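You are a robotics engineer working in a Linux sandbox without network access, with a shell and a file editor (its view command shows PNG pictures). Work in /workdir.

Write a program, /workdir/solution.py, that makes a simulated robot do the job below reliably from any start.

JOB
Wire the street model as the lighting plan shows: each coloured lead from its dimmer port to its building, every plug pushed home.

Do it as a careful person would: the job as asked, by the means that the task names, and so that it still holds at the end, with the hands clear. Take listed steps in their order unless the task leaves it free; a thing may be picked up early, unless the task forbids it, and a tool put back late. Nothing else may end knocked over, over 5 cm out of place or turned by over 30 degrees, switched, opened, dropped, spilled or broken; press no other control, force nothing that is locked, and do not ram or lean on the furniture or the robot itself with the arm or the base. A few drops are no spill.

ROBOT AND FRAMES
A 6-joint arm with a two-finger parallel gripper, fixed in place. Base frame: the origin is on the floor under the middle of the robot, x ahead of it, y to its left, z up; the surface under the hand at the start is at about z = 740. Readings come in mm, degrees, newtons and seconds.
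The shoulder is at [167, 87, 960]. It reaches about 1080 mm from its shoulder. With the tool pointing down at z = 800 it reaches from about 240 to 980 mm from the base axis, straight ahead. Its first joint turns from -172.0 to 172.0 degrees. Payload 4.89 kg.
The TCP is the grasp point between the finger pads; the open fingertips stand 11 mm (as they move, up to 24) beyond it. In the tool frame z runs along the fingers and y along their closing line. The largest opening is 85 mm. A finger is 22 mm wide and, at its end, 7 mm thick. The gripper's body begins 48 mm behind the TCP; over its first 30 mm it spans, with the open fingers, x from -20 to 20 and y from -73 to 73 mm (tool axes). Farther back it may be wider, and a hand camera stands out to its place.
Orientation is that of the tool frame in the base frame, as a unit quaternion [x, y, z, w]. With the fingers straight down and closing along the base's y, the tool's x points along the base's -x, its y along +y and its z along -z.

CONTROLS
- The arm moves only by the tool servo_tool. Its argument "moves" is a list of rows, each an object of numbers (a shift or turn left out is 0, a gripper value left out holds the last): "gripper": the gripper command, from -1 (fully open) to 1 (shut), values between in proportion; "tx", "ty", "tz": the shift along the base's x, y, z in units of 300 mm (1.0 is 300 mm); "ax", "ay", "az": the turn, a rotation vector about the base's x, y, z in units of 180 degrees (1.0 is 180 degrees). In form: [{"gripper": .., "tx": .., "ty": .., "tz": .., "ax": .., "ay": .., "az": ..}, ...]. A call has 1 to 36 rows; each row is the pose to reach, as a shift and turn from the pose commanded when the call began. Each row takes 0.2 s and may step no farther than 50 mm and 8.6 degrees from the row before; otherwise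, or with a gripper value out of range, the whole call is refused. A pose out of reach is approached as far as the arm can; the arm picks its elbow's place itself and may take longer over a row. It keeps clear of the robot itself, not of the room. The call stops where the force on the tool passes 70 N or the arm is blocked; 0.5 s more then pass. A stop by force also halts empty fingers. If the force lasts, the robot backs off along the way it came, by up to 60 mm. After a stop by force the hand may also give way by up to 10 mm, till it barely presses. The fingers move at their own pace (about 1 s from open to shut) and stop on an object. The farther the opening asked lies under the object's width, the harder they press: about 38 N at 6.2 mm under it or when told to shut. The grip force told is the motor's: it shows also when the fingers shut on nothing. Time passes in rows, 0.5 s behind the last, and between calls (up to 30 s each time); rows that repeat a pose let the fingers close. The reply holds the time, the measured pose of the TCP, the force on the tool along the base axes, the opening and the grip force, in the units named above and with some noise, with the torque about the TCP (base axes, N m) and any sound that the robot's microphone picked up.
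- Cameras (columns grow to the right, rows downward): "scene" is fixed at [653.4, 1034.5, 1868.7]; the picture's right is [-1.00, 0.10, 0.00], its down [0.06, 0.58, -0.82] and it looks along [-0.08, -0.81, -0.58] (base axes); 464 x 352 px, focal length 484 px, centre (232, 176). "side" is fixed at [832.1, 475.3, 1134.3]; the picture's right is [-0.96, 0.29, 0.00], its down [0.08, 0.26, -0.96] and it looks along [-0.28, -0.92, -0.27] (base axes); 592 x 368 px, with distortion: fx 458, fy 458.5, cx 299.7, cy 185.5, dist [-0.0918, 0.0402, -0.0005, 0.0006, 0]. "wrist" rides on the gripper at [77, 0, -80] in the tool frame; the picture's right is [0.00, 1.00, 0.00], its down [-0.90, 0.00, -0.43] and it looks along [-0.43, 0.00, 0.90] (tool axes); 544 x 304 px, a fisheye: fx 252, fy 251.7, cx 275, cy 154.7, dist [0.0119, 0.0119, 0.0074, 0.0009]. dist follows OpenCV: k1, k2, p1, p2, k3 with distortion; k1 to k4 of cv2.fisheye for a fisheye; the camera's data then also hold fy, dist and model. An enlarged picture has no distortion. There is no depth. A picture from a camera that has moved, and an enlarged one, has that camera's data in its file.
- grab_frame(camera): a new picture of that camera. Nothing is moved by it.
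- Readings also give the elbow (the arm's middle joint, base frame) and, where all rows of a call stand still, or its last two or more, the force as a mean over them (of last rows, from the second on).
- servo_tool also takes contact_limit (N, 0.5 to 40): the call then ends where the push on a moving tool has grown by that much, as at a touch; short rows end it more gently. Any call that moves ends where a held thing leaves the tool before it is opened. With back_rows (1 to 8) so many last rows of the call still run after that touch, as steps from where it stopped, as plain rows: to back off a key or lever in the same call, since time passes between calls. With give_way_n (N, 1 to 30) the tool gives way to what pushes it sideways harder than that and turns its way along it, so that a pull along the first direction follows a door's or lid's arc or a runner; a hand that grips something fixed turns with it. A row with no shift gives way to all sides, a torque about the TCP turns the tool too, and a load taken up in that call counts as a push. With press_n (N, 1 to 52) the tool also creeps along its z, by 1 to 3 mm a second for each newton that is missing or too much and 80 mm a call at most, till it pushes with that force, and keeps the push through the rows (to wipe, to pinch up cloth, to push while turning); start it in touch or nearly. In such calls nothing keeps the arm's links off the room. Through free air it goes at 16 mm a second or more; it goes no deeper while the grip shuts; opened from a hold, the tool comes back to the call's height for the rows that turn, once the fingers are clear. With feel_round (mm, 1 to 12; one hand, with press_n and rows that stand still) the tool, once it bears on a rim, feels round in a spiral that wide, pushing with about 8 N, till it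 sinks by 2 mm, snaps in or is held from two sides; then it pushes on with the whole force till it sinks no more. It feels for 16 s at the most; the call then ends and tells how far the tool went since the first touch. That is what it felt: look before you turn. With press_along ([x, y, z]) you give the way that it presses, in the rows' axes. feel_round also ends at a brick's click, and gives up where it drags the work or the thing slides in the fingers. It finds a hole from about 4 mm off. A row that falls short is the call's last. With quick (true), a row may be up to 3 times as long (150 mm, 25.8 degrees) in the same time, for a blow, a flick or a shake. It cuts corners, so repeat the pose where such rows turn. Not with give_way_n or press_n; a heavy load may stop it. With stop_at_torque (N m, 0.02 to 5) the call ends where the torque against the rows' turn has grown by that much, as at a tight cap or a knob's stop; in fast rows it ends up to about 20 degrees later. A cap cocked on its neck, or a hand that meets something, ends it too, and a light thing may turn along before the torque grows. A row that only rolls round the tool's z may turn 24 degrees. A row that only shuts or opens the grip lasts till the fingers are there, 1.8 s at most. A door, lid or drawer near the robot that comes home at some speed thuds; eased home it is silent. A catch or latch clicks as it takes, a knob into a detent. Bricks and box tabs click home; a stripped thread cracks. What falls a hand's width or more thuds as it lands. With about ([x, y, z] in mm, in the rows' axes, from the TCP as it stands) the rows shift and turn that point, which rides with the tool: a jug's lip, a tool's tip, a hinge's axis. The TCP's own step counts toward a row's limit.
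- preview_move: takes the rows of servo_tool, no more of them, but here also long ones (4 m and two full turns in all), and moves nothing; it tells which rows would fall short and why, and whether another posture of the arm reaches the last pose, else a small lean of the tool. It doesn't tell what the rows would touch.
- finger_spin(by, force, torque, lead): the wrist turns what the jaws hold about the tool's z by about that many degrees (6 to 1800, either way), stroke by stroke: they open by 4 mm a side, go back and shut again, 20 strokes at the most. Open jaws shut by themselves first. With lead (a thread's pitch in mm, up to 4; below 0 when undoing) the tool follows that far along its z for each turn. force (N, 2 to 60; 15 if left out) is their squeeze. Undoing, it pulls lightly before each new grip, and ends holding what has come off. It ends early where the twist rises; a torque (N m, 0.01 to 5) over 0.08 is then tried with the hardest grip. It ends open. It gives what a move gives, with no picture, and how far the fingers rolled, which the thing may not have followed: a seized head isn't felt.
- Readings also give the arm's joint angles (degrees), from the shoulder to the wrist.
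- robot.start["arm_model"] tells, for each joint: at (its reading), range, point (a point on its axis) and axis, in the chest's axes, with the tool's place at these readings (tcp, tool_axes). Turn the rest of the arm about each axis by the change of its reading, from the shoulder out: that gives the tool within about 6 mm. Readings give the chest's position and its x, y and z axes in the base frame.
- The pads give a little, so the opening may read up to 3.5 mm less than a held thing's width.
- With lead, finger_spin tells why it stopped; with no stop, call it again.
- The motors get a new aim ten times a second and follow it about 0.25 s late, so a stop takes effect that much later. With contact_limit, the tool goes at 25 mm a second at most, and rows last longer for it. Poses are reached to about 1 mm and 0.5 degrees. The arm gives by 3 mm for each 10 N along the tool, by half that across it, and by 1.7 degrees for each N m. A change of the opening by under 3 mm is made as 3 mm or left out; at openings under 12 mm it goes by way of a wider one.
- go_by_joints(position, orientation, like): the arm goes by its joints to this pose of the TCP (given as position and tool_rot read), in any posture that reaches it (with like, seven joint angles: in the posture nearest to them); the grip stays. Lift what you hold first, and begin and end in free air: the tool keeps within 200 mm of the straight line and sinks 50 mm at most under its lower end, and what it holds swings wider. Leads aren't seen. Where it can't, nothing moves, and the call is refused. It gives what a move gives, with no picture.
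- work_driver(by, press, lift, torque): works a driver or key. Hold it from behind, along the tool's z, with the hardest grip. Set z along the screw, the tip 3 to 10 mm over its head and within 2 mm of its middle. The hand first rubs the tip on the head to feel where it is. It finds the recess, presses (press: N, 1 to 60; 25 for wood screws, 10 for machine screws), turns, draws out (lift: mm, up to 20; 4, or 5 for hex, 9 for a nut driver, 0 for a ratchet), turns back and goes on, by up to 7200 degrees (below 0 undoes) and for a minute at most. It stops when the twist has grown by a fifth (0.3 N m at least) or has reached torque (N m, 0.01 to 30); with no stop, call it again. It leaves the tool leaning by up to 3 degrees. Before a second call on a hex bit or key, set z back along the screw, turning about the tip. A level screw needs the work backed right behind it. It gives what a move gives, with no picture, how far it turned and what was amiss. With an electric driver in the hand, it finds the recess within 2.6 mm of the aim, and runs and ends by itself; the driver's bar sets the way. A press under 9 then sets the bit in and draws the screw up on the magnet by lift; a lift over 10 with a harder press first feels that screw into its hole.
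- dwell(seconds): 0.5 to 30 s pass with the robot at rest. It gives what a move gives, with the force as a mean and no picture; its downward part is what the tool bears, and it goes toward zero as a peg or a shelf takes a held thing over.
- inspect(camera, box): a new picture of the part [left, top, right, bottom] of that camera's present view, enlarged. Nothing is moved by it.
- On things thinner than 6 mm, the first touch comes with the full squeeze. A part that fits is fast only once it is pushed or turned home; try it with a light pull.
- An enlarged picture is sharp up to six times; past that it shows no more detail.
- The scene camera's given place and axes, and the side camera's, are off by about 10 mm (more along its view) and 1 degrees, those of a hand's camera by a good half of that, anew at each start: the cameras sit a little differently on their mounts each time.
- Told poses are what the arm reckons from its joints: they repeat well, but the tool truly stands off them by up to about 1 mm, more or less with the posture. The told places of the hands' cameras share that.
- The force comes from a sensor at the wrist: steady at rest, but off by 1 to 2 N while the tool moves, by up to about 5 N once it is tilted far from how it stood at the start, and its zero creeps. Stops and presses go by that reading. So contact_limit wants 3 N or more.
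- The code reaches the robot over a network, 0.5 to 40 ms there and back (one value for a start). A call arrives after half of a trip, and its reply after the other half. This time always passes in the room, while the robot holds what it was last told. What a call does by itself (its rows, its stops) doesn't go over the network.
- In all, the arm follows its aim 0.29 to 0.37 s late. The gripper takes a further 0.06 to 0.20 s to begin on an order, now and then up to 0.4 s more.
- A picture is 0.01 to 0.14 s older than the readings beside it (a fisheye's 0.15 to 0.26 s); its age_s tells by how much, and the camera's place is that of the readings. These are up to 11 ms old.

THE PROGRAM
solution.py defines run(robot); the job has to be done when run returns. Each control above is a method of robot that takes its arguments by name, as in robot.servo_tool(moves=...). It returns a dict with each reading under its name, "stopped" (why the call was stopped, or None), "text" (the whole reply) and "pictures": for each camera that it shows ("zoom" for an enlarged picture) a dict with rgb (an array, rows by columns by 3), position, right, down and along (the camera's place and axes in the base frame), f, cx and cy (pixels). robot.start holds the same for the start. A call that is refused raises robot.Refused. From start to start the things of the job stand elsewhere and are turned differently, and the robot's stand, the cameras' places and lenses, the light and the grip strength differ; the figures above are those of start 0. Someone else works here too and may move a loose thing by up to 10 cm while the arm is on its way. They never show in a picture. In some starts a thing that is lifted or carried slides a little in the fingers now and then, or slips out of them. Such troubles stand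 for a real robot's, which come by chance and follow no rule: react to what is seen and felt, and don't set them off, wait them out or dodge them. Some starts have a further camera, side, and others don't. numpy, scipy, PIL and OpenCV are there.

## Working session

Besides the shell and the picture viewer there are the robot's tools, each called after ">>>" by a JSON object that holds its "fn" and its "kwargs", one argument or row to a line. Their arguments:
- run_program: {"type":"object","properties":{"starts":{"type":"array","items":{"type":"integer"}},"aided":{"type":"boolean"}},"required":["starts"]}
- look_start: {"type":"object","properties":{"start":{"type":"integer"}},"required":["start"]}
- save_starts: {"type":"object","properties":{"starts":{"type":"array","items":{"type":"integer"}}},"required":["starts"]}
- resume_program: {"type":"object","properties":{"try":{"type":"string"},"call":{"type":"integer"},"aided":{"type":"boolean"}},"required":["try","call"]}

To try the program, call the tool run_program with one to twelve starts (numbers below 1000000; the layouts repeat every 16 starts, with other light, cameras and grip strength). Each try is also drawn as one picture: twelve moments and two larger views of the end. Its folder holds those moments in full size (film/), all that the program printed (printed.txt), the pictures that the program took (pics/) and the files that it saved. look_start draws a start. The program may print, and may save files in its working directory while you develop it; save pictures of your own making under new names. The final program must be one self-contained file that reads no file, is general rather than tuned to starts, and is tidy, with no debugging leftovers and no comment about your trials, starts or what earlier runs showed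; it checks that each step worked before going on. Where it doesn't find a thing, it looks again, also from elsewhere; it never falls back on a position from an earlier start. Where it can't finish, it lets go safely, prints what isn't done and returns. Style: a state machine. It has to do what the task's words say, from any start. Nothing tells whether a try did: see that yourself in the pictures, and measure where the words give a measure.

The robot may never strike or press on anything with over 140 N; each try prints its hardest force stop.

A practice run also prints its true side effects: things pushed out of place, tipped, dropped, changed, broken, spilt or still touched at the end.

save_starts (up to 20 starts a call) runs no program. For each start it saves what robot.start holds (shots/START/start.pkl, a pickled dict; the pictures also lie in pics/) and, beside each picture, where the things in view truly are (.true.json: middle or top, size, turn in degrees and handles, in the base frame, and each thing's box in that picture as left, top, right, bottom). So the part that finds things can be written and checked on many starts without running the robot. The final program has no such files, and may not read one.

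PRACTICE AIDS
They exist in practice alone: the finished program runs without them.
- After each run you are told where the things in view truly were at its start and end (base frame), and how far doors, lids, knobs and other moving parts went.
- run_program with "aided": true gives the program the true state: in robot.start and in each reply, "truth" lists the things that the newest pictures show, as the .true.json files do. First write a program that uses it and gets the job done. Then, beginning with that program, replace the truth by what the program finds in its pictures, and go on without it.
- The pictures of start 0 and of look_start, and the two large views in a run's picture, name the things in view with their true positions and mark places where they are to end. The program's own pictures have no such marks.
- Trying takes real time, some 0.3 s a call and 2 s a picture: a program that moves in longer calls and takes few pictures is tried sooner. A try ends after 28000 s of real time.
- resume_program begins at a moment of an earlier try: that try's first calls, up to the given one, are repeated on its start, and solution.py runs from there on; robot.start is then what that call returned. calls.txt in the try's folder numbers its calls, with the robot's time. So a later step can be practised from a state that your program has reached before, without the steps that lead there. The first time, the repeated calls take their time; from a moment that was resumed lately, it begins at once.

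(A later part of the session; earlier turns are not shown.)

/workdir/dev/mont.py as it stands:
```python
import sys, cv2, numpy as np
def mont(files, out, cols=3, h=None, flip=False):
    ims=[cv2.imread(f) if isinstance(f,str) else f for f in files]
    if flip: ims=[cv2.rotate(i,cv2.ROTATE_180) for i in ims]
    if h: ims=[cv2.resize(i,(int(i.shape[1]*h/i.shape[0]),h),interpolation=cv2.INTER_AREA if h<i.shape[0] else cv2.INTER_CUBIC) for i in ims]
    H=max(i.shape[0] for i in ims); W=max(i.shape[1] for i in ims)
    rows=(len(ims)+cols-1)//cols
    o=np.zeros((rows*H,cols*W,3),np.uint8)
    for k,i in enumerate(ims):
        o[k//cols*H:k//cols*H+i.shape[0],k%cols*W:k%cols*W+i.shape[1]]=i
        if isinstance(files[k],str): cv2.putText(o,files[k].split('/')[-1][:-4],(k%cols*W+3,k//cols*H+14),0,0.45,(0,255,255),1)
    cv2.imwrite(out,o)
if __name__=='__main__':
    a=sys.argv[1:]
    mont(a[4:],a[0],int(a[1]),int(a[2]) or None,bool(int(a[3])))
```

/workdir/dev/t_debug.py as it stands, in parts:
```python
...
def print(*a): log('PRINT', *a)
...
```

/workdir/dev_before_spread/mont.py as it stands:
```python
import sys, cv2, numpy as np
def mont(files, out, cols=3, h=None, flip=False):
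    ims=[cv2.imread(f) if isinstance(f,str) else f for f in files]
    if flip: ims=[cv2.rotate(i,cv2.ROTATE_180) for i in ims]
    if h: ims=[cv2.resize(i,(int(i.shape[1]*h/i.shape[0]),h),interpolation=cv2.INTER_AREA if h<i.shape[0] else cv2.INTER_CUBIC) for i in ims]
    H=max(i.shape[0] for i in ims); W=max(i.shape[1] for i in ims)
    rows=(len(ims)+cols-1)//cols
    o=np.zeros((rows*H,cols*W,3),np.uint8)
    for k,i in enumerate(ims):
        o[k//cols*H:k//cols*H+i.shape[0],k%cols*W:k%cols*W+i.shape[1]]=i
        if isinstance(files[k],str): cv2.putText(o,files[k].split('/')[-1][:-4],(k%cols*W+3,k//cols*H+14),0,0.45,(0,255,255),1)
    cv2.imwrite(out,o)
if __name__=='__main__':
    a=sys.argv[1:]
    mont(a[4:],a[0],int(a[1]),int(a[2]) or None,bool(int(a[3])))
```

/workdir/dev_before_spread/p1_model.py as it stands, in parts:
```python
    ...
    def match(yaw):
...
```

View /workdir/runs/038_start3008/film.png

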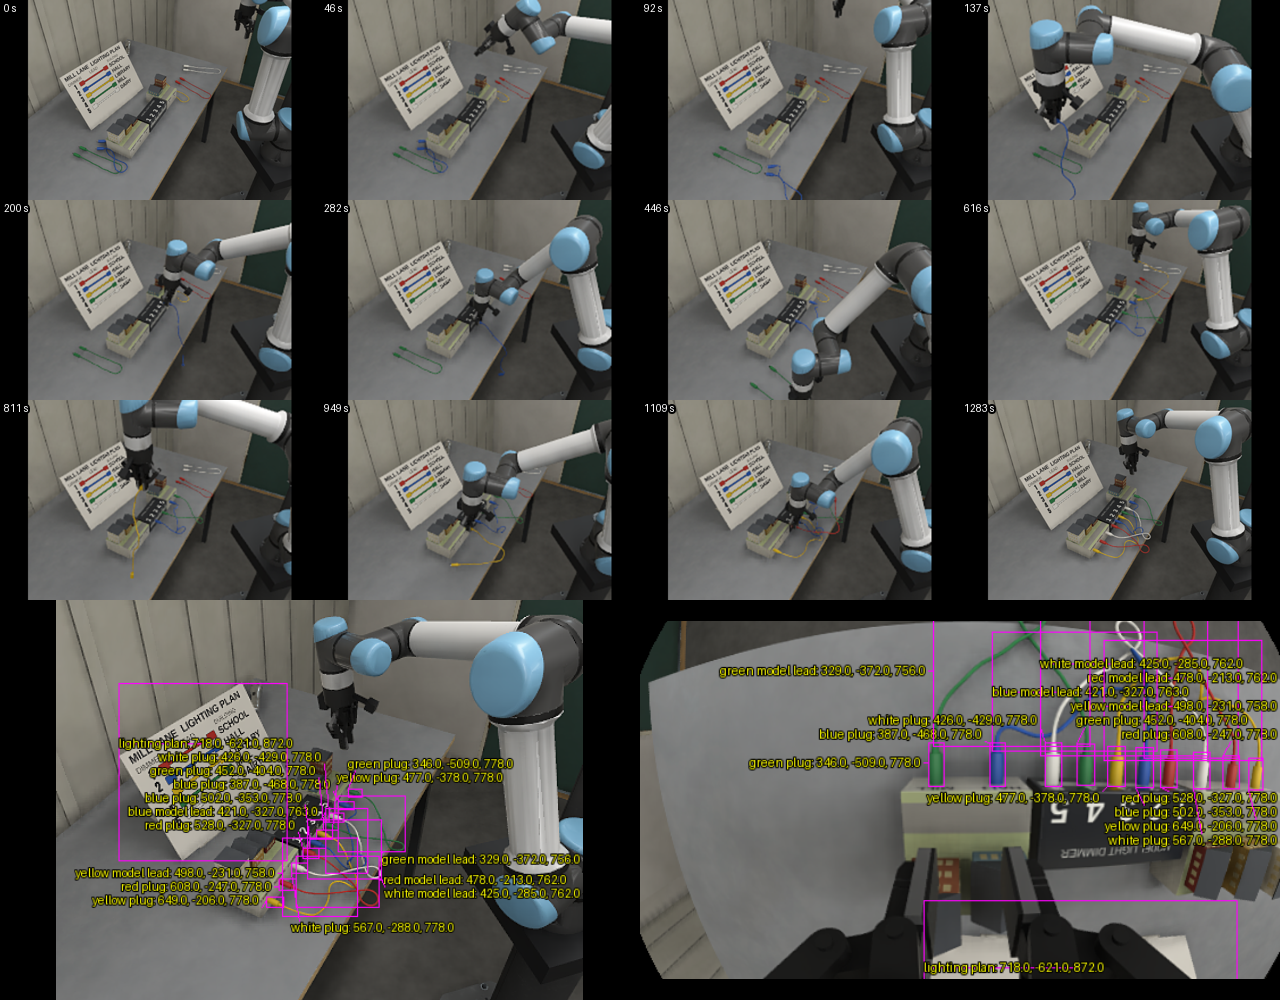

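>>> {"fn": "run_program", "kwargs": {
  "starts": [3016,3017,3018,3019,3020,3021,3022,3023]
}}

```text
start 3016: the program ran to its end; ended at 812 s after 424 calls; force stops 0; side effects: none; picture: runs/039_start3016/film.png
truly, at the start (base frame, mm): red model lead middle [450.0, -719.0, 743.0]; red plug middle [528.0, -822.0, 747.0], turned -152.0 degrees; red plug middle [489.0, -843.0, 747.0], turned -153.0 degrees; blue model lead middle [811.0, -161.0, 743.0]; blue plug middle [894.0, -259.0, 747.0], turned -150.0 degrees; blue plug middle [856.0, -281.0, 747.0], turned -150.0 degrees; yellow model lead middle [479.0, -669.0, 744.0]; yellow plug middle [595.0, -658.0, 747.0], turned -143.0 degrees; yellow plug middle [566.0, -697.0, 747.0], turned -147.0 degrees; green model lead middle [907.0, -233.0, 743.0]; green plug middle [969.0, -331.0, 747.0], turned -136.0 degrees; green plug middle [937.0, -361.0, 747.0], turned -136.0 degrees; white model lead middle [199.0, -659.0, 743.0]; white plug middle [295.0, -746.0, 747.0], turned -142.0 degrees; white plug middle [260.0, -773.0, 747.0], turned -142.0 degrees
truly, at the end (base frame, mm): red model lead middle [570.0, -314.0, 764.0]; red plug middle [634.0, -362.0, 778.0], turned -135.0 degrees; red plug middle [713.0, -283.0, 778.0], turned -133.0 degrees; blue model lead middle [489.0, -365.0, 758.0]; blue plug middle [494.0, -503.0, 778.0], turned -136.0 degrees; blue plug middle [609.0, -388.0, 778.0], turned -135.0 degrees; yellow model lead middle [594.0, -311.0, 761.0]; yellow plug middle [755.0, -242.0, 778.0], turned -135.0 degrees; yellow plug middle [583.0, -413.0, 778.0], turned -136.0 degrees; green model lead middle [481.0, -398.0, 764.0]; green plug middle [453.0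, -544.0, 778.0], turned -136.0 degrees; green plug middle [558.0, -439.0, 778.0], turned -135.0 degrees; white model lead middle [520.0, -324.0, 765.0]; white plug middle [532.0, -464.0, 778.0], turned -135.0 degrees; white plug middle [673.0, -323.0, 777.0], turned -135.0 degrees; lighting plan middle [854.0, -651.0, 872.0], turned -125.0 degrees

start 3017: the program ran to its end; ended at 684 s after 382 calls; force stops 0; side effects: none; picture: runs/039_start3017/film.png
truly, at the start (base frame, mm): red model lead middle [385.0, -545.0, 744.0]; red plug middle [473.0, -641.0, 747.0], turned -141.0 degrees; red plug middle [436.0, -662.0, 747.0], turned -147.0 degrees; blue model lead middle [938.0, -199.0, 743.0]; blue plug middle [1050.0, -240.0, 747.0], turned -103.0 degrees; blue plug middle [1040.0, -283.0, 747.0], turned -103.0 degrees; yellow model lead middle [449.0, -543.0, 743.0]; yellow plug middle [561.0, -609.0, 747.0], turned -128.0 degrees; yellow plug middle [531.0, -640.0, 747.0], turned -134.0 degrees; green model lead middle [955.0, -49.0, 743.0]; green plug middle [1064.0, -119.0, 747.0], turned -133.0 degrees; green plug middle [1034.0, -152.0, 747.0], turned -133.0 degrees; white model lead middle [413.0, -712.0, 743.0]; white plug middle [510.0, -796.0, 747.0], turned -141.0 degrees; white plug middle [476.0, -824.0, 747.0], turned -141.0 degrees
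truly, at the end (base frame, mm): red model lead middle [665.0, -170.0, 754.0]; red plug middle [705.0, -292.0, 778.0], turned -135.0 degrees; red plug middle [785.0, -212.0, 779.0], turned -136.0 degrees; blue model lead middle [540.0, -312.0, 758.0]; blue plug middle [564.0, -432.0, 778.0], turned -135.0 degrees; blue plug middle [679.0, -317.0, 778.0], turned -134.0 degrees; yellow model lead middle [671.0, -191.0, 767.0]; yellow plug middle [654.0, -343.0, 778.0], turned -135.0 degrees; yellow plug middle [825.0, -171.0, 777.0], turned -134.0 degrees; green model lead middle [505.0, -335.0, 757.0]; green plug middle [523.0, -473.0, 778.0], turned -136.0 degrees; green plug middle [628.0, -368.0, 778.0], turned -135.0 degrees; white model lead middle [603.0, -252.0, 760.0]; white plug middle [603.0, -393.0, 778.0], turned -135.0 degrees; white plug middle [744.0, -253.0, 778.0], turned -135.0 degrees; lighting plan middle [807.0, -666.0, 872.0], turned -146.0 degrees

start 3018: the program ran to its end; ended at 730 s after 413 calls; force stops 0; side effects: none; picture: runs/039_start3018/film.png
truly, at the start (base frame, mm): red model lead middle [487.0, -656.0, 743.0]; red plug middle [602.0, -702.0, 747.0], turned -161.0 degrees; red plug middle [561.0, -716.0, 747.0], turned -161.0 degrees; blue model lead middle [779.0, -78.0, 743.0]; blue plug middle [879.0, -158.0, 747.0], turned -136.0 degrees; blue plug middle [850.0, -185.0, 747.0], turned -139.0 degrees; yellow model lead middle [327.0, -542.0, 743.0]; yellow plug middle [450.0, -580.0, 747.0], turned -117.0 degrees; yellow plug middle [430.0, -619.0, 747.0], turned -117.0 degrees; green model lead middle [887.0, -69.0, 743.0]; green plug middle [999.0, -136.0, 747.0], turned -125.0 degrees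; green plug middle [972.0, -164.0, 747.0], turned -128.0 degrees; white model lead middle [264.0, -736.0, 743.0]; white plug middle [389.0, -766.0, 747.0], turned -113.0 degrees; white plug middle [372.0, -806.0, 747.0], turned -113.0 degrees
truly, at the end (base frame, mm): red model lead middle [589.0, -180.0, 754.0]; red plug middle [634.0, -292.0, 778.0], turned -135.0 degrees; red plug middle [714.0, -212.0, 778.0], turned -135.0 degrees; blue model lead middle [479.0, -300.0, 756.0]; blue plug middle [494.0, -432.0, 778.0], turned -136.0 degrees; blue plug middle [609.0, -317.0, 778.0], turned -135.0 degrees; yellow model lead middle [592.0, -189.0, 767.0]; yellow plug middle [583.0, -343.0, 778.0], turned -135.0 degrees; yellow plug middle [755.0, -171.0, 778.0], turned -135.0 degrees; green model lead middle [433.0, -341.0, 757.0]; green plug middle [453.0, -473.0, 778.0], turned -136.0 degrees; green plug middle [558.0, -368.0, 778.0], turned -135.0 degrees; white model lead middle [532.0, -253.0, 760.0]; white plug middle [532.0, -394.0, 778.0], turned -135.0 degrees; white plug middle [673.0, -253.0, 778.0], turned -135.0 degrees; lighting plan middle [867.0, -552.0, 872.0], turned -119.0 degrees

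start 3019: the program ran to its end; ended at 692 s after 390 calls; force stops 0; side effects: none; picture: runs/039_start3019/film.png
truly, at the start (base frame, mm): red model lead middle [308.0, -688.0, 743.0]; red plug middle [414.0, -762.0, 747.0], turned -134.0 degrees; red plug middle [383.0, -794.0, 747.0], turned -135.0 degrees; blue model lead middle [680.0, -179.0, 743.0]; blue plug middle [794.0, -213.0, 747.0], turned -100.0 degrees; blue plug middle [786.0, -256.0, 747.0], turned -100.0 degrees; yellow model lead middle [275.0, -573.0, 743.0]; yellow plug middle [377.0, -653.0, 747.0], turned -138.0 degrees; yellow plug middle [348.0, -679.0, 747.0], turned -134.0 degrees; green model lead middle [857.0, -78.0, 743.0]; green plug middle [951.0, -166.0, 747.0], turned -143.0 degrees; green plug middle [916.0, -193.0, 747.0], turned -143.0 degrees; white model lead middle [90.0, -664.0, 743.0]; white plug middle [186.0, -751.0, 747.0], turned -142.0 degrees; white plug middle [151.0, -778.0, 747.0], turned -142.0 degrees
truly, at the end (base frame, mm): red model lead middle [480.0, -216.0, 756.0]; red plug middle [528.0, -327.0, 778.0], turned -135.0 degrees; red plug middle [608.0, -247.0, 777.0], turned -134.0 degrees; blue model lead middle [368.0, -344.0, 756.0]; blue plug middle [387.0, -468.0, 778.0], turned -135.0 degrees; blue plug middle [502.0, -353.0, 778.0], turned -134.0 degrees; yellow model lead middle [501.0, -230.0, 759.0]; yellow plug middle [477.0, -378.0, 778.0], turned -135.0 degrees; yellow plug middle [649.0, -206.0, 778.0], turned -135.0 degrees; green model lead middle [333.0, -367.0, 756.0]; green plug middle [347.0, -508.0, 777.0], turned -138.0 degrees; green plug middle [452.0, -403.0, 777.0], turned -135.0 degrees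; white model lead middle [426.0, -287.0, 759.0]; white plug middle [426.0, -429.0, 777.0], turned -135.0 degrees; white plug middle [567.0, -288.0, 778.0], turned -135.0 degrees; lighting plan middle [801.0, -555.0, 872.0], turned -126.0 degrees

start 3020: the program ran to its end; ended at 667 s after 374 calls; force stops 0; side effects: none; picture: runs/039_start3020/film.png
truly, at the start (base frame, mm): red model lead middle [456.0, -750.0, 744.0]; red plug middle [581.0, -789.0, 747.0], turned -124.0 degrees; red plug middle [557.0, -825.0, 747.0], turned -124.0 degrees; blue model lead middle [838.0, -239.0, 743.0]; blue plug middle [930.0, -311.0, 747.0], turned -119.0 degrees; blue plug middle [909.0, -350.0, 747.0], turned -119.0 degrees; yellow model lead middle [413.0, -575.0, 743.0]; yellow plug middle [490.0, -680.0, 747.0], turned -158.0 degrees; yellow plug middle [449.0, -697.0, 747.0], turned -158.0 degrees; green model lead middle [835.0, -108.0, 743.0]; green plug middle [955.0, -154.0, 747.0], turned -121.0 degrees; green plug middle [933.0, -192.0, 747.0], turned -121.0 degrees; white model lead middle [365.0, -783.0, 743.0]; white plug middle [494.0, -780.0, 747.0], turned -99.0 degrees; white plug middle [487.0, -824.0, 747.0], turned -99.0 degrees
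truly, at the end (base frame, mm): red model lead middle [589.0, -246.0, 757.0]; red plug middle [634.0, -363.0, 778.0], turned -135.0 degrees; red plug middle [714.0, -283.0, 779.0], turned -135.0 degrees; blue model lead middle [479.0, -380.0, 759.0]; blue plug middle [493.0, -503.0, 778.0], turned -136.0 degrees; blue plug middle [608.0, -388.0, 778.0], turned -134.0 degrees; yellow model lead middle [607.0, -266.0, 761.0]; yellow plug middle [583.0, -413.0, 778.0], turned -136.0 degrees; yellow plug middle [755.0, -242.0, 778.0], turned -135.0 degrees; green model lead middle [432.0, -407.0, 757.0]; green plug middle [452.0, -543.0, 779.0], turned -136.0 degrees; green plug middle [558.0, -439.0, 778.0], turned -135.0 degrees; white model lead middle [528.0, -323.0, 765.0]; white plug middle [532.0, -464.0, 778.0], turned -135.0 degrees; white plug middle [673.0, -324.0, 778.0], turned -135.0 degrees; lighting plan middle [889.0, -597.0, 872.0], turned -133.0 degrees

start 3021: the program ran to its end; ended at 1035 s after 485 calls; force stops 0; side effects: none; picture: runs/039_start3021/film.png
truly, at the start (base frame, mm): red model lead middle [368.0, -666.0, 748.0]; red plug middle [459.0, -757.0, 747.0], turned -148.0 degrees; red plug middle [421.0, -780.0, 747.0], turned -148.0 degrees; blue model lead middle [806.0, -118.0, 743.0]; blue plug middle [860.0, -235.0, 747.0], turned -165.0 degrees; blue plug middle [818.0, -246.0, 747.0], turned -165.0 degrees; yellow model lead middle [275.0, -668.0, 743.0]; yellow plug middle [404.0, -666.0, 747.0], turned -99.0 degrees; yellow plug middle [397.0, -710.0, 747.0], turned -99.0 degrees; green model lead middle [792.0, -17.0, 744.0]; green plug middle [900.0, -89.0, 747.0], turned -134.0 degrees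; green plug middle [869.0, -120.0, 747.0], turned -134.0 degrees; white model lead middle [204.0, -613.0, 744.0]; white plug middle [275.0, -721.0, 747.0], turned -155.0 degrees; white plug middle [235.0, -739.0, 747.0], turned -156.0 degrees
truly, at the end (base frame, mm): red model lead middle [515.0, -187.0, 756.0]; red plug middle [564.0, -292.0, 778.0], turned -136.0 degrees; red plug middle [643.0, -212.0, 778.0], turned -134.0 degrees; blue model lead middle [409.0, -300.0, 755.0]; blue plug middle [423.0, -432.0, 778.0], turned -136.0 degrees; blue plug middle [538.0, -317.0, 778.0], turned -134.0 degrees; yellow model lead middle [551.0, -197.0, 766.0]; yellow plug middle [684.0, -171.0, 778.0], turned -135.0 degrees; yellow plug middle [513.0, -343.0, 778.0], turned -135.0 degrees; green model lead middle [357.0, -344.0, 754.0]; green plug middle [382.0, -473.0, 778.0], turned -136.0 degrees; green plug middle [487.0, -368.0, 778.0], turned -135.0 degrees; white model lead middle [483.0, -250.0, 760.0]; white plug middle [462.0, -394.0, 778.0], turned -135.0 degrees; white plug middle [602.0, -253.0, 778.0], turned -135.0 degrees; lighting plan middle [715.0, -589.0, 872.0], turned -131.0 degrees

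start 3022: the program ran to its end; ended at 702 s after 388 calls; force stops 0; side effects: none; picture: runs/039_start3022/film.png
truly, at the start (base frame, mm): red model lead middle [195.0, -606.0, 744.0]; red plug middle [306.0, -685.0, 747.0], turned -136.0 degrees; red plug middle [264.0, -708.0, 747.0], turned -130.0 degrees; blue model lead middle [670.0, -123.0, 743.0]; blue plug middle [769.0, -205.0, 747.0], turned -139.0 degrees; blue plug middle [736.0, -234.0, 747.0], turned -139.0 degrees; yellow model lead middle [251.0, -590.0, 743.0]; yellow plug middle [367.0, -647.0, 747.0], turned -110.0 degrees; green model lead middle [827.0, -153.0, 743.0]; green plug middle [937.0, -219.0, 747.0], turned -131.0 degrees; green plug middle [908.0, -252.0, 747.0], turned -131.0 degrees; white model lead middle [191.0, -731.0, 743.0]; white plug middle [268.0, -834.0, 747.0], turned -153.0 degrees; white plug middle [229.0, -854.0, 747.0], turned -153.0 degrees
truly, at the end (base frame, mm): red model lead middle [486.0, -207.0, 754.0]; red plug middle [528.0, -327.0, 778.0], turned -135.0 degrees; red plug middle [608.0, -247.0, 778.0], turned -135.0 degrees; blue model lead middle [365.0, -343.0, 758.0]; blue plug middle [387.0, -468.0, 778.0], turned -135.0 degrees; blue plug middle [502.0, -353.0, 778.0], turned -134.0 degrees; yellow model lead middle [493.0, -225.0, 769.0]; yellow plug middle [477.0, -378.0, 778.0], turned -135.0 degrees; yellow plug middle [649.0, -206.0, 778.0], turned -135.0 degrees; green model lead middle [330.0, -368.0, 757.0]; green plug middle [347.0, -509.0, 778.0], turned -136.0 degrees; green plug middle [452.0, -403.0, 778.0], turned -135.0 degrees; white model lead middle [426.0, -288.0, 761.0]; white plug middle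 [426.0, -429.0, 778.0], turned -135.0 degrees; white plug middle [567.0, -288.0, 778.0], turned -135.0 degrees; lighting plan middle [705.0, -588.0, 872.0], turned -134.0 degrees

start 3023: the program ran to its end; ended at 673 s after 355 calls; force stops 0; side effects: none; picture: runs/039_start3023/film.png
truly, at the start (base frame, mm): red model lead middle [318.0, -715.0, 744.0]; red plug middle [411.0, -804.0, 747.0], turned -138.0 degrees; red plug middle [377.0, -829.0, 747.0], turned -144.0 degrees; blue model lead middle [813.0, -193.0, 743.0]; blue plug middle [882.0, -301.0, 747.0], turned -157.0 degrees; blue plug middle [842.0, -318.0, 747.0], turned -157.0 degrees; yellow model lead middle [369.0, -692.0, 744.0]; yellow plug middle [487.0, -718.0, 747.0], turned -114.0 degrees; yellow plug middle [481.0, -770.0, 747.0], turned -121.0 degrees; green model lead middle [859.0, -68.0, 743.0]; green plug middle [936.0, -171.0, 747.0], turned -153.0 degrees; green plug middle [897.0, -191.0, 747.0], turned -153.0 degrees; white model lead middle [204.0, -784.0, 743.0]; white plug middle [322.0, -836.0, 747.0], turned -123.0 degrees; white plug middle [298.0, -872.0, 747.0], turned -123.0 degrees
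truly, at the end (base frame, mm): red model lead middle [583.0, -321.0, 769.0]; red plug middle [634.0, -433.0, 778.0], turned -135.0 degrees; red plug middle [714.0, -353.0, 778.0], turned -135.0 degrees; blue model lead middle [475.0, -449.0, 757.0]; blue plug middle [494.0, -574.0, 778.0], turned -135.0 degrees; blue plug middle [609.0, -459.0, 778.0], turned -134.0 degrees; yellow model lead middle [601.0, -317.0, 761.0]; yellow plug middle [583.0, -484.0, 778.0], turned -135.0 degrees; yellow plug middle [755.0, -312.0, 778.0], turned 45.0 degrees; green model lead middle [437.0, -473.0, 757.0]; green plug middle [453.0, -615.0, 778.0], turned -136.0 degrees; green plug middle [558.0, -509.0, 777.0], turned -135.0 degrees; white model lead middle [533.0, -393.0, 757.0]; white plug middle [532.0, -535.0, 778.0], turned -135.0 degrees; white plug middle [673.0, -394.0, 777.0], turned -133.0 degrees; lighting plan middle [792.0, -777.0, 872.0], turned -119.0 degrees
```

```bash
cd /workdir && cat > dev/x_final.py <<'P'
import numpy as np
# true end places (x, y) of the plugs: red, blue, yellow, green, white (two each)
D={3008:"528 -327 608 -247 502 -353 387 -468 649 -206 477 -378 346 -509 452 -404 426 -429 567 -288",
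3009:"669 -327 749 -247 529 -467 644 -353 619 -378 790 -206 488 -509 593 -403 568 -429 708 -288",
3010:"634 -221 714 -141 493 -362 608 -247 583 -272 754 -100 452 -403 558 -297 532 -323 673 -182",
3011:"599 -398 679 -318 458 -539 573 -423 548 -449 720 -277 522 -474 417 -580 497 -499 637 -359",
3012:"528 -327 608 -247 387 -468 503 -353 477 -378 649 -206 346 -509 452 -404 426 -429 567 -288",
3013:"528 -327 608 -247 387 -468 503 -353 477 -378 649 -206 347 -509 452 -403 426 -429 567 -288",
3014:"599 -398 679 -318 458 -538 573 -423 548 -449 720 -277 417 -579 522 -474 638 -359 497 -500",
3015:"670 -327 748 -246 529 -468 644 -353 619 -378 790 -206 488 -509 593 -404 568 -429 708 -288",
3016:"634 -362 713 -283 494 -503 609 -388 755 -242 583 -413 453 -544 558 -439 532 -464 673 -323",
3017:"705 -292 785 -212 564 -432 679 -317 654 -343 825 -171 523 -473 628 -368 603 -393 744 -253",
3018:"634 -292 714 -212 494 -432 609 -317 583 -343 755 -171 453 -473 558 -368 532 -394 673 -253",
3019:"528 -327 608 -247 387 -468 502 -353 477 -378 649 -206 347 -508 452 -403 426 -429 567 -288",
3020:"634 -363 714 -283 493 -503 608 -388 583 -413 755 -242 452 -543 558 -439 532 -464 673 -324",
3021:"564 -292 643 -212 423 -432 538 -317 684 -171 513 -343 382 -473 487 -368 462 -394 602 -253",
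3022:"528 -327 608 -247 387 -468 502 -353 477 -378 649 -206 347 -509 452 -403 426 -429 567 -288",
3023:"634 -433 714 -353 494 -574 609 -459 583 -484 755 -312 453 -615 558 -509 532 -535 673 -394"}
want=np.array([(72,185),(-127,36),(0,243),(-185,-36),(-72,127)])
for s,t in D.items():
    p=np.array(t.split(),float).reshape(5,2,2); y=np.sort(p@[.70711,.70711],1); x=p@[.70711,-.70711]
    e=y-want; e-=np.median(e)
    print(s,'side error %.1f'%abs(e).max(),'depth spread %.1f'%np.ptp(x),'depth mod 50: %.1f'%(np.median(x)%50))
P
python3 dev/x_final.py; cat runs/039*/printed.txt; ls runs/039_start3023/pics | head -14; md5sum solution.py runs/039_start3023/solution.py
```

```text
3008 side error 0.6 depth spread 0.7 depth mod 50: 4.6
3009 side error 0.8 depth spread 0.7 depth mod 50: 4.3
3010 side error 0.7 depth spread 0.7 depth mod 50: 4.6
3011 side error 0.6 depth spread 0.7 depth mod 50: 5.0
3012 side error 0.3 depth spread 0.7 depth mod 50: 4.6
3013 side error 0.5 depth spread 0.7 depth mod 50: 4.6
3014 side error 0.3 depth spread 0.7 depth mod 50: 5.0
3015 side error 0.5 depth spread 2.1 depth mod 50: 5.0
3016 side error 1.2 depth spread 0.7 depth mod 50: 4.6
3017 side error 0.7 depth spread 0.7 depth mod 50: 4.3
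3018 side error 0.9 depth spread 0.0 depth mod 50: 4.8
3019 side error 1.0 depth spread 0.0 depth mod 50: 4.6
3020 side error 0.8 depth spread 1.4 depth mod 50: 4.6
3021 side error 0.5 depth spread 0.7 depth mod 50: 4.6
3022 side error 0.8 depth spread 0.7 depth mod 50: 4.6
3023 side error 0.4 depth spread 0.7 depth mod 50: 4.5
000_scene.json
000_scene.png
000_side.json
000_side.png
000_wrist.json
000_wrist.png
002_wrist.json
002_wrist.png
005_wrist.json
005_wrist.png
008_zoom.json
008_zoom.png
010_zoom.json
010_zoom.png
f7b3bfcf4fad7973d550eed6b9bb1c11  solution.py
f7b3bfcf4fad7973d550eed6b9bb1c11  runs/039_start3023/solution.py
```

View /workdir/runs/039_start3023/film.png

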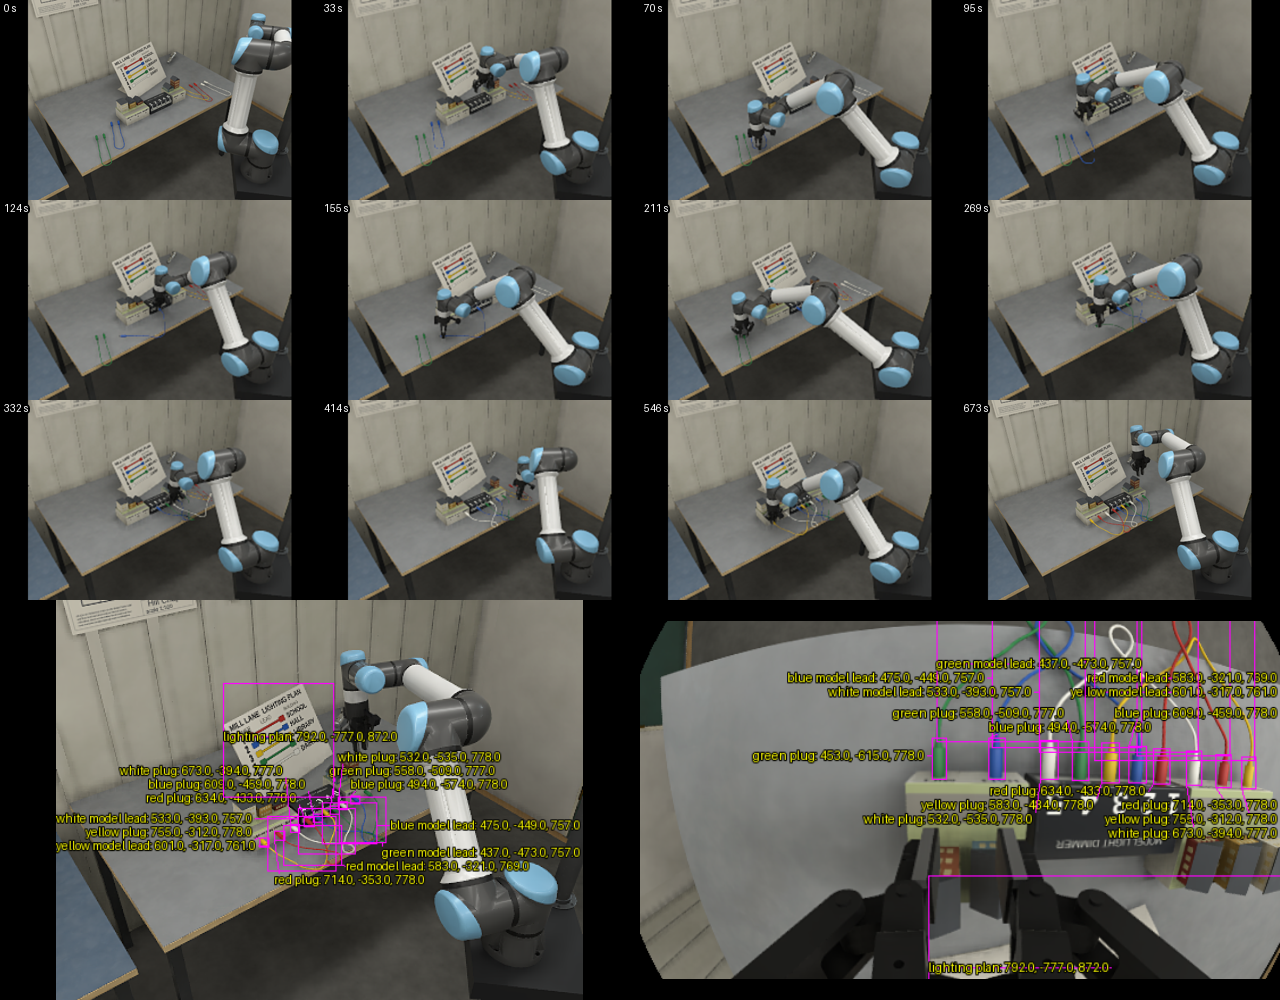

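```bash
cd /workdir && ls runs/038_start3015/pics/*zoom.png | head -12; ls runs/038_start3015/pics/*zoom.png | tail -5; python3 - <<'P'
from PIL import Image
import glob
f=sorted(glob.glob('runs/038_start3015/pics/*zoom.png'))
pick=[f[2],f[6],f[8],f[-3],f[-2],f[-1]]
W=Image.new('RGB',(1650,1100))
for k,p in enumerate(pick):
    im=Image.open(p); im.thumbnail((550,550)); W.paste(im,(550*(k%3),550*(k//3)))
W.save('dev/check3015.png'); print(Image.open(f[-3]).size)
P
grep -n "snap\|click" runs/038_start3015/calls.txt | head -20; tail -12 runs/038_start3015/calls.txt
```

```text
runs/038_start3015/pics/008_zoom.png
runs/038_start3015/pics/010_zoom.png
runs/038_start3015/pics/013_zoom.png
runs/038_start3015/pics/015_zoom.png
runs/038_start3015/pics/018_zoom.png
runs/038_start3015/pics/020_zoom.png
runs/038_start3015/pics/023_zoom.png
runs/038_start3015/pics/025_zoom.png
runs/038_start3015/pics/028_zoom.png
runs/038_start3015/pics/030_zoom.png
runs/038_start3015/pics/031_zoom.png
runs/038_start3015/pics/032_zoom.png
runs/038_start3015/pics/433_zoom.png
runs/038_start3015/pics/454_zoom.png
runs/038_start3015/pics/456_zoom.png
runs/038_start3015/pics/458_zoom.png
runs/038_start3015/pics/460_zoom.png
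(544, 544)
402 722.0 s servo_tool
403 723.0 s servo_tool
404 724.3 s servo_tool
405 726.6 s servo_tool
406 728.8 s servo_tool
407 728.8 s inspect
408 730.8 s servo_tool
409 730.8 s inspect
410 734.0 s servo_tool
411 734.0 s inspect
412 736.7 s servo_tool
413 736.8 s inspect
```

View /workdir/dev/check3015.png

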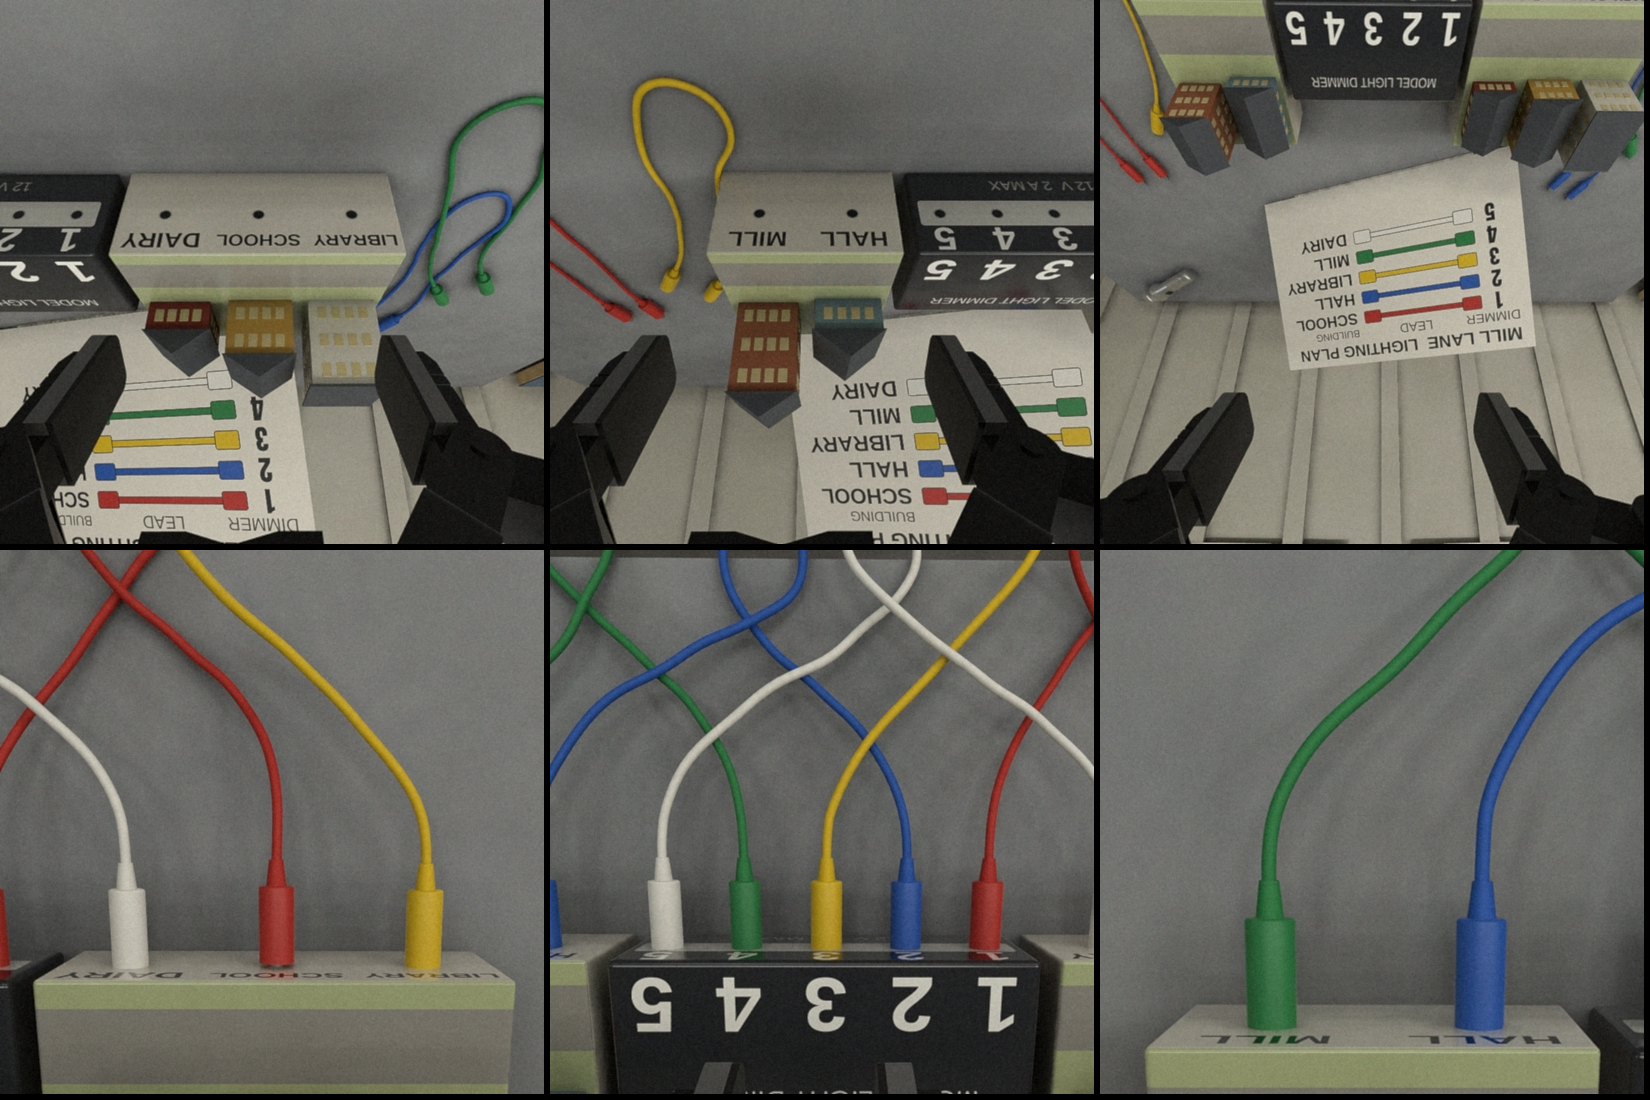

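```bash
cd /workdir && python3 - <<'P'
import glob,re,numpy as np
G=[]
for d in sorted(glob.glob('runs/03[67]*')):
    L=[l for l in open(d+'/log.txt') if l.startswith('  gaps')]
    g={}
    for l in L[-3:]: g.update(eval(re.match(r'  gaps (\{.*?\})',l)[1]))
    print(d[-12:],' '.join('%5.2f'%g[k] for k in range(10))); G+=list(g.values())
print(np.percentile(G,[0,5,25,50,75,95,99,100]))
P
grep -A9 "^plug_in" runs/037_start187/log.txt | cut -c1-230 | head -50; cat dev/t_resume.py; grep -n inspect runs/038_start3015/calls.txt | tail -22 | tr '\n' ';'
```

```text
036_start144 -0.25 -0.25 -0.50  0.00  0.00  0.00  0.00 -0.50 -0.50 -0.50
036_start147 -0.25 -0.25 -0.25 -0.25  0.00  0.25  0.00  0.00  0.25  0.25
036_start148  0.25  0.00  0.25 -0.25 -0.25  0.00 -0.25  0.00 -0.25  0.25
036_start151 -0.75 -0.75 -0.50 -0.50 -0.25 -0.50 -0.50 -0.50  0.50 -0.25
036_start152  0.00  0.00 -0.50  0.00  0.00  0.00  0.00 -0.25 -0.50 -0.50
036_start154  0.25  0.25  0.25  0.50  0.50  0.75  0.50  0.50  0.25  0.25
036_start157  0.00  0.00 -0.25 -0.25 -0.25 -0.25 -0.25 -0.25 -0.25 -0.25
036_start159  0.00 -0.50 -0.50  0.00  0.00  0.00  0.00  0.00 -0.25 -0.25
036_start160  0.00 -0.25 -0.25  0.25  0.25  0.25  0.00 -0.25  0.25  0.00
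036_start167  0.00 -0.25 -0.25  0.25  0.25  0.25  0.00  0.00  0.25  0.00
036_start173  0.25  0.00  0.00  0.25  0.50  0.25  0.25  0.25  0.25  0.00
036_start175  0.00 -0.25  0.00  0.25  0.25  0.25  0.00  0.00  0.25  0.25
037_start176  0.00 -0.25 -0.25  0.00  0.25  0.25 -0.25  0.00 -0.25 -0.25
037_start177  0.25  0.00  0.50 -0.25  0.00  0.00 -0.25 -0.25 -0.25 -0.25
037_start178 -0.25 -0.25 -0.25  0.00  0.00  0.00  0.00  0.00  0.00  0.00
037_start179 -0.50 -0.50 -0.75 -0.75 -0.75 -0.50 -0.75 -0.75 -0.75 -0.75
037_start181  0.00  0.00 -0.25  0.00  0.00  0.00  0.00  0.00  0.00  0.25
037_start182 -0.25  0.00 -0.25 -0.25  0.00  0.00  0.00  0.00 -0.25 -0.25
037_start184 -0.25 -0.50 -0.75 -0.25 -0.25 -0.25 -0.25 -0.25 -0.50 -0.50
037_start185  0.25  0.50  0.00  0.00  0.00  0.00 -0.25 -0.25  0.25  0.00
037_start186  0.50  0.50  0.25  0.00  0.00  0.00  0.00 -0.25  0.00 -0.25
037_start187 -0.50 -0.50 -0.50 -0.25 -0.25 -0.25 -0.25 -0.25  0.00 -0.25
037_start189  0.00  0.00 -0.25  0.00  0.25  0.25  0.00  0.00  0.25  0.25
037_start191  0.25  0.25 -0.25  0.00  0.25  0.25  0.00  0.00  0.00  0.00
[-0.75 -0.5  -0.25  0.    0.    0.25  0.5   0.75]
plug_in #64 t=125 blue 4 at [-41.  36.  33.   0.   5.] gap 13.5
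    #67 {'contact_limit': 24.0} [-17.4  37.   33.7] F [-20.2   3.4   6.8] gap 13.5 ['heard: snap']
    eased [ 0.3  0.8 -0.1] [-14.4  37.1  38.3]
    eased [-0.6  0.4 -0.2] [-14.4  37.2  38. ]
withdraw #72 t=137 blue 4 at [-17.  37.  33.   0.   5.] gap 13.5
  gaps {4: -0.25} [([-61.0, 344.0, 7.0], 66, 90), ([-15.0, 38.0, 38.0], 0, 90)]
choose #76 t=143 blue 4 at [  1.  36. 210.   0. -11.] gap 24.7
find_other_end #76 t=143 blue 4 at [  1.  36. 210.   0. -11.] gap 24.7
  survey d9 1 {'blue': [([-60.0, 344.0], 64)]}
pick #78 t=147 blue 8 at [-74. 336. 301.   0.  -1.] gap 24.7
--
plug_in #91 t=177 blue 8 at [ -42. -127.   33.    0.    5.] gap 13.5
    #94 {'contact_limit': 24.0} [ -18.6 -125.6   33.3] F [-23.1   4.3   4.3] gap 13.5 ['heard: snap']
    eased [-1.1  0.2  1.7] [ -15.3 -125.6   37.9]
    eased [ 1.8  1.9 -0.4] [ -15.4 -125.4   37.6]
withdraw #99 t=189 blue 8 at [ -19. -125.   33.    0.    5.] gap 13.5
  gaps {8: -0.5} [([-15.0, -126.0, 38.0], 0, 91), ([-15.0, 38.0, 38.0], 0, 90)]
choose #103 t=195 blue 8 at [   1. -127.  210.   -0.  -11.] gap 24.7
  survey d13 4 {'red': [([213.0, -317.0], 0), ([216.0, -360.0], 0)], 'yellow': [([111.0, -265.0], 0), ([109.0, -305.0], 0)], 'white': [([46.0, -471.0], -8), ([39.0, -513.0], -8)]}
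  survey d14 4 {'green': [([174.0, 484.0], -8), ([168.0, 441.0], -8)]}
  hindrance red 1.0
--
plug_in #146 t=276 green 6 at [-41. -36.  33.  -0.   5.] gap 13.5
    #149 {'contact_limit': 24.0} [-16.4 -34.7  32.8] F [-19.7   3.6   4.2] gap 13.5 ['heard: snap']
    eased [ 0.8  1.6 -0.4] [-14.  -34.6  37.9]
    eased [-0.6  0.4 -0.1] [-14.2 -34.6  37.7]
withdraw #154 t=288 green 6 at [-16. -35.  32.  -0.   5.] gap 13.5
  gaps {6: -0.25} [([-140.0, 282.0, 7.0], 70, 90), ([-15.0, -34.0, 38.0], 0, 91)]
choose #158 t=294 green 6 at [  1. -36. 210.   0. -11.] gap 24.4
find_other_end #158 t=294 green 6 at [  1. -36. 210.   0. -11.] gap 24.4
  survey d21 1 {'green': [([-139.0, 282.0], 72)]}
pick #160 t=298 green 9 at [-74. 264. 301.   0.  -1.] gap 24.4
--
plug_in #173 t=327 green 9 at [ -41. -185.   33.    0.    5.] gap 13.5
    #176 {'contact_limit': 24.0} [ -17.4 -183.5   33.4] F [-22.6   1.1   3.5] gap 13.5 ['heard: snap']
    eased [-0.9  0.7  1.3] [ -14.6 -183.6   38.2]
    eased [-0.1  0.7  0. ] [ -14.6 -183.6   38. ]
withdraw #180 t=337 green 9 at [ -17. -184.   33.   -0.    5.] gap 13.5
  gaps {9: -0.5} [([-15.0, -184.0, 38.0], 0, 91), ([-15.0, -34.0, 38.0], 0, 91)]
choose #184 t=343 green 9 at [   1. -185.  210.   -0.  -11.] gap 24.4
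  survey d25 4 {'red': [([216.0, -360.0], 0), ([216.0, -317.0], 0)], 'yellow': [([111.0, -265.0], 0), ([109.0, -305.0], 0)], 'white': [([44.0, -470.0], -8), ([39.0, -513.0], -8)]}
  hindrance red 1.0
  hindrance yellow 0.0
--
plug_in #217 t=404 yellow 5 at [-41.   0.  33.   0.   5.] gap 13.5
    #220 {'contact_limit': 24.0} [-16.1   1.6  33. ] F [-19.4   3.8   6.4] gap 13.5 ['heard: snap']
    eased [ 1.5  1.1 -0.4] [-13.8   1.7  38.2]
    eased [-0.5  0.2 -0.2] [-13.8   1.7  38. ]
withdraw #225 t=416 yellow 5 at [-16.   2.  33.   0.   5.] gap 13.5
  gaps {5: -0.25} [([-15.0, 1.0, 38.0], 0, 91), ([-75.0, -287.0, 7.0], -57, 90)]

# ---- resume in start 2015
def run(robot):
    spy = Spy(robot)
    start = dict(robot.start); start.update(robot.grab_frame(camera='wrist')); start['arm_model'] = {'at': [-104.75, 8.94, 0.0, 89.47, 98.39, 90.01, -104.74], 'range': [[-170.0, 170.0], [-95.0, 112.0], [0.0, 0.0], [2.0, 164.0], [-66.0, 273.0], [-170.0, 170.0], [-175.0, 175.0]], 'point': [[60.0, 0.0, 0.0], [193.5, -35.1, 0.0], [193.5, -35.1, 0.0], [50.0, -65.6, 419.8], [-48.8, -440.6, 362.6], [74.0, -473.0, 362.6], [48.6, -569.6, 262.5]], 'axis': [[0.0, 0.0, 1.0], [0.967, -0.2546, 0.0], [0.0, 0.0, 0.0], [0.967, -0.2546, 0.0], [-0.967, 0.2546, 0.0], [0.2546, 0.967, 0.0002], [-0.0001, 0.0003, -1.0]], 'slides': [False, False, False, False, False, False, False], 'tcp': [48.5, -569.6, 120.5], 'tool_axes': [[-1.0, 0.0002, 0.0001], [0.0002, 1.0, 0.0003], [-0.0001, 0.0003, -1.0]]}
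    start.setdefault('chest position', [0.2, 0.0, 960.1])
    spy.start = start
    job = Job(spy); J.append(job)
    job.arm.frame = Frame([593.8368757343026, -494.31127658180355, 740.3768749761134], -44.993336023580405); job.arm.mount = np.array([-0.7, 4.9, -2.7, -0.3, 0.1, 0.2]) if 0 else np.array(MOUNT)
    job.room.card = Solid(*CARD_BOX, Frame((259, -86, 0), 15))
    job.wiring = {c: (3 + k, b) for k, (c, b) in enumerate(zip(COLOURS, (1, 8, 0, 9, 2)))}
    job.room.filled = {s: c for c in DONE for s in job.wiring[c]}
    job.dragged = set(DRAGGED)
    job.find_model = job.choose
    try: job.run()
    except SystemExit: pass
    except Exception:
        log(traceback.format_exc()); _print('CRASH', traceback.format_exc()[-300:])
    _print('filled', len(job.room.filled), dict(job.setbacks))
MOUNT = [-0.6749093851586679, 4.874916433584937, -2.6929937165591067, -0.2727933040361622, 0.14490945879226974, 0.23561938310336525]
311:311 556.5 s inspect;313:313 559.9 s inspect;337:337 603.1 s inspect;339:339 608.5 s inspect;340:340 608.6 s inspect;341:341 608.6 s inspect;342:342 608.6 s inspect;344:344 613.3 s inspect;353:353 634.2 s inspect;354:354 634.2 s inspect;355:355 634.2 s inspect;356:356 634.2 s inspect;358:358 638.7 s inspect;360:360 642.1 s inspect;381:381 680.7 s inspect;383:383 684.5 s inspect;385:385 687.8 s inspect;387:387 691.2 s inspect;407:407 728.8 s inspect;409:409 730.8 s inspect;411:411 734.0 s inspect;413:413 736.8 s inspect;
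```

```bash
cd /workdir && sed -n 385,413p runs/038_start3015/calls.txt | tr '\n' ';'; cat dev/lib.py | head -40; cat runs/038_start3015/pics/454_zoom.json; ls shots | head -30
```

```text
385 687.8 s inspect;386 691.2 s servo_tool;387 691.2 s inspect;388 694.1 s servo_tool;389 695.1 s servo_tool;390 696.2 s servo_tool;391 698.2 s servo_tool;392 699.7 s servo_tool;393 702.4 s servo_tool;394 709.3 s servo_tool;395 711.9 s servo_tool;396 713.0 s servo_tool;397 714.0 s servo_tool;398 717.7 s servo_tool;399 718.8 s servo_tool;400 719.8 s servo_tool;401 720.9 s servo_tool;402 722.0 s servo_tool;403 723.0 s servo_tool;404 724.3 s servo_tool;405 726.6 s servo_tool;406 728.8 s servo_tool;407 728.8 s inspect;408 730.8 s servo_tool;409 730.8 s inspect;410 734.0 s servo_tool;411 734.0 s inspect;412 736.7 s servo_tool;413 736.8 s inspect;import glob, os, json, pickle, sys
_d=os.path.dirname(os.path.abspath(__file__))
for _f in sorted(glob.glob(_d+'/p[0-9]*_*.py')): exec(compile(open(_f).read(),_f,'exec'))
np.set_printoptions(precision=1,suppress=True,linewidth=160)
def loadview(png):
    d=json.load(open(png[:-4]+'.json')); d['rgb']=cv2.imread(png)[:,:,::-1].copy(); return View(d)
from mont import mont
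def loaddata(s):
    f=glob.glob(f'/workdir/runs/01[01]_start{s}/data.pkl')
    if not f: return None
    d=pickle.load(open(f[0],'rb'))
    for k,v in d['views'].items():
        w=View.__new__(View); w.__dict__.update(v); d['views'][k]=w
    d['frame']=Frame(*d['frame'])
    return d
def bgr(a): return np.ascontiguousarray(a[:,:,::-1])
def drawsurvey(S):
    out=np.zeros(MAP.shape,np.uint8); out[S.seen]=70
    for c,col in zip(COLOURS,((0,0,255),(255,100,0),(0,255,255),(0,200,0),(255,255,255))): out[S.masks[c]]=col
    return out
def unpack(d):
    w=View.__new__(View); w.__dict__.update(d); w.rgb=cv2.imdecode(d['rgb'],1); return w
def dump(run,n):
    d=pickle.load(open(glob.glob(f'/workdir/runs/{run}/d{n:03d}_*.pkl')[0],'rb'))
    if 'views' in d: d['views']=[unpack(v) for v in d['views']]
    if 'view' in d: d['view']=unpack(d['view'])
    class Fake:
        Refused=KeyError
        start=pickle.load(open('/workdir/shots/0/start.pkl','rb'))
    job=Job(Fake()); job.arm.frame=Frame(*d['frame']); job.room.card=Solid(*CARD_BOX,Frame(*d['card'])); job.room.filled=d['filled']
    job.wiring={c:(3+k,b) for k,(c,b) in enumerate(zip(COLOURS,(1,8,0,9,2)))}; job.colour=d['colour']; d['job']=job
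    d.setdefault('screens',[s.corners(3.0) for s in job.room.solids])
    return d
_si=Survey.__init__
def _si2(self,views,screens):
    _si(self,views,screens); self.seen=union(unhidden(v,screens) for v in views)
Survey.__init__=_si2
{"position": [680.3, -257.6, 1066.4], "right": [0.7086, 0.7056, 0.0037], "down": [0.6822, -0.6863, 0.2522], "along": [0.1805, -0.1761, -0.9677], "f": 1238.2, "cx": 320.0, "cy": 586.8, "age_s": 0.255}0
1
10
11
12
13
14
15
2
3
4
5
6
7
8
9
```

>>> {"fn": "save_starts", "kwargs": {
  "starts": [3015]
}}

```text
shots/3015: start.pkl, pics/000_scene.true.json, pics/000_wrist.true.json, pics/000_side.true.json
```

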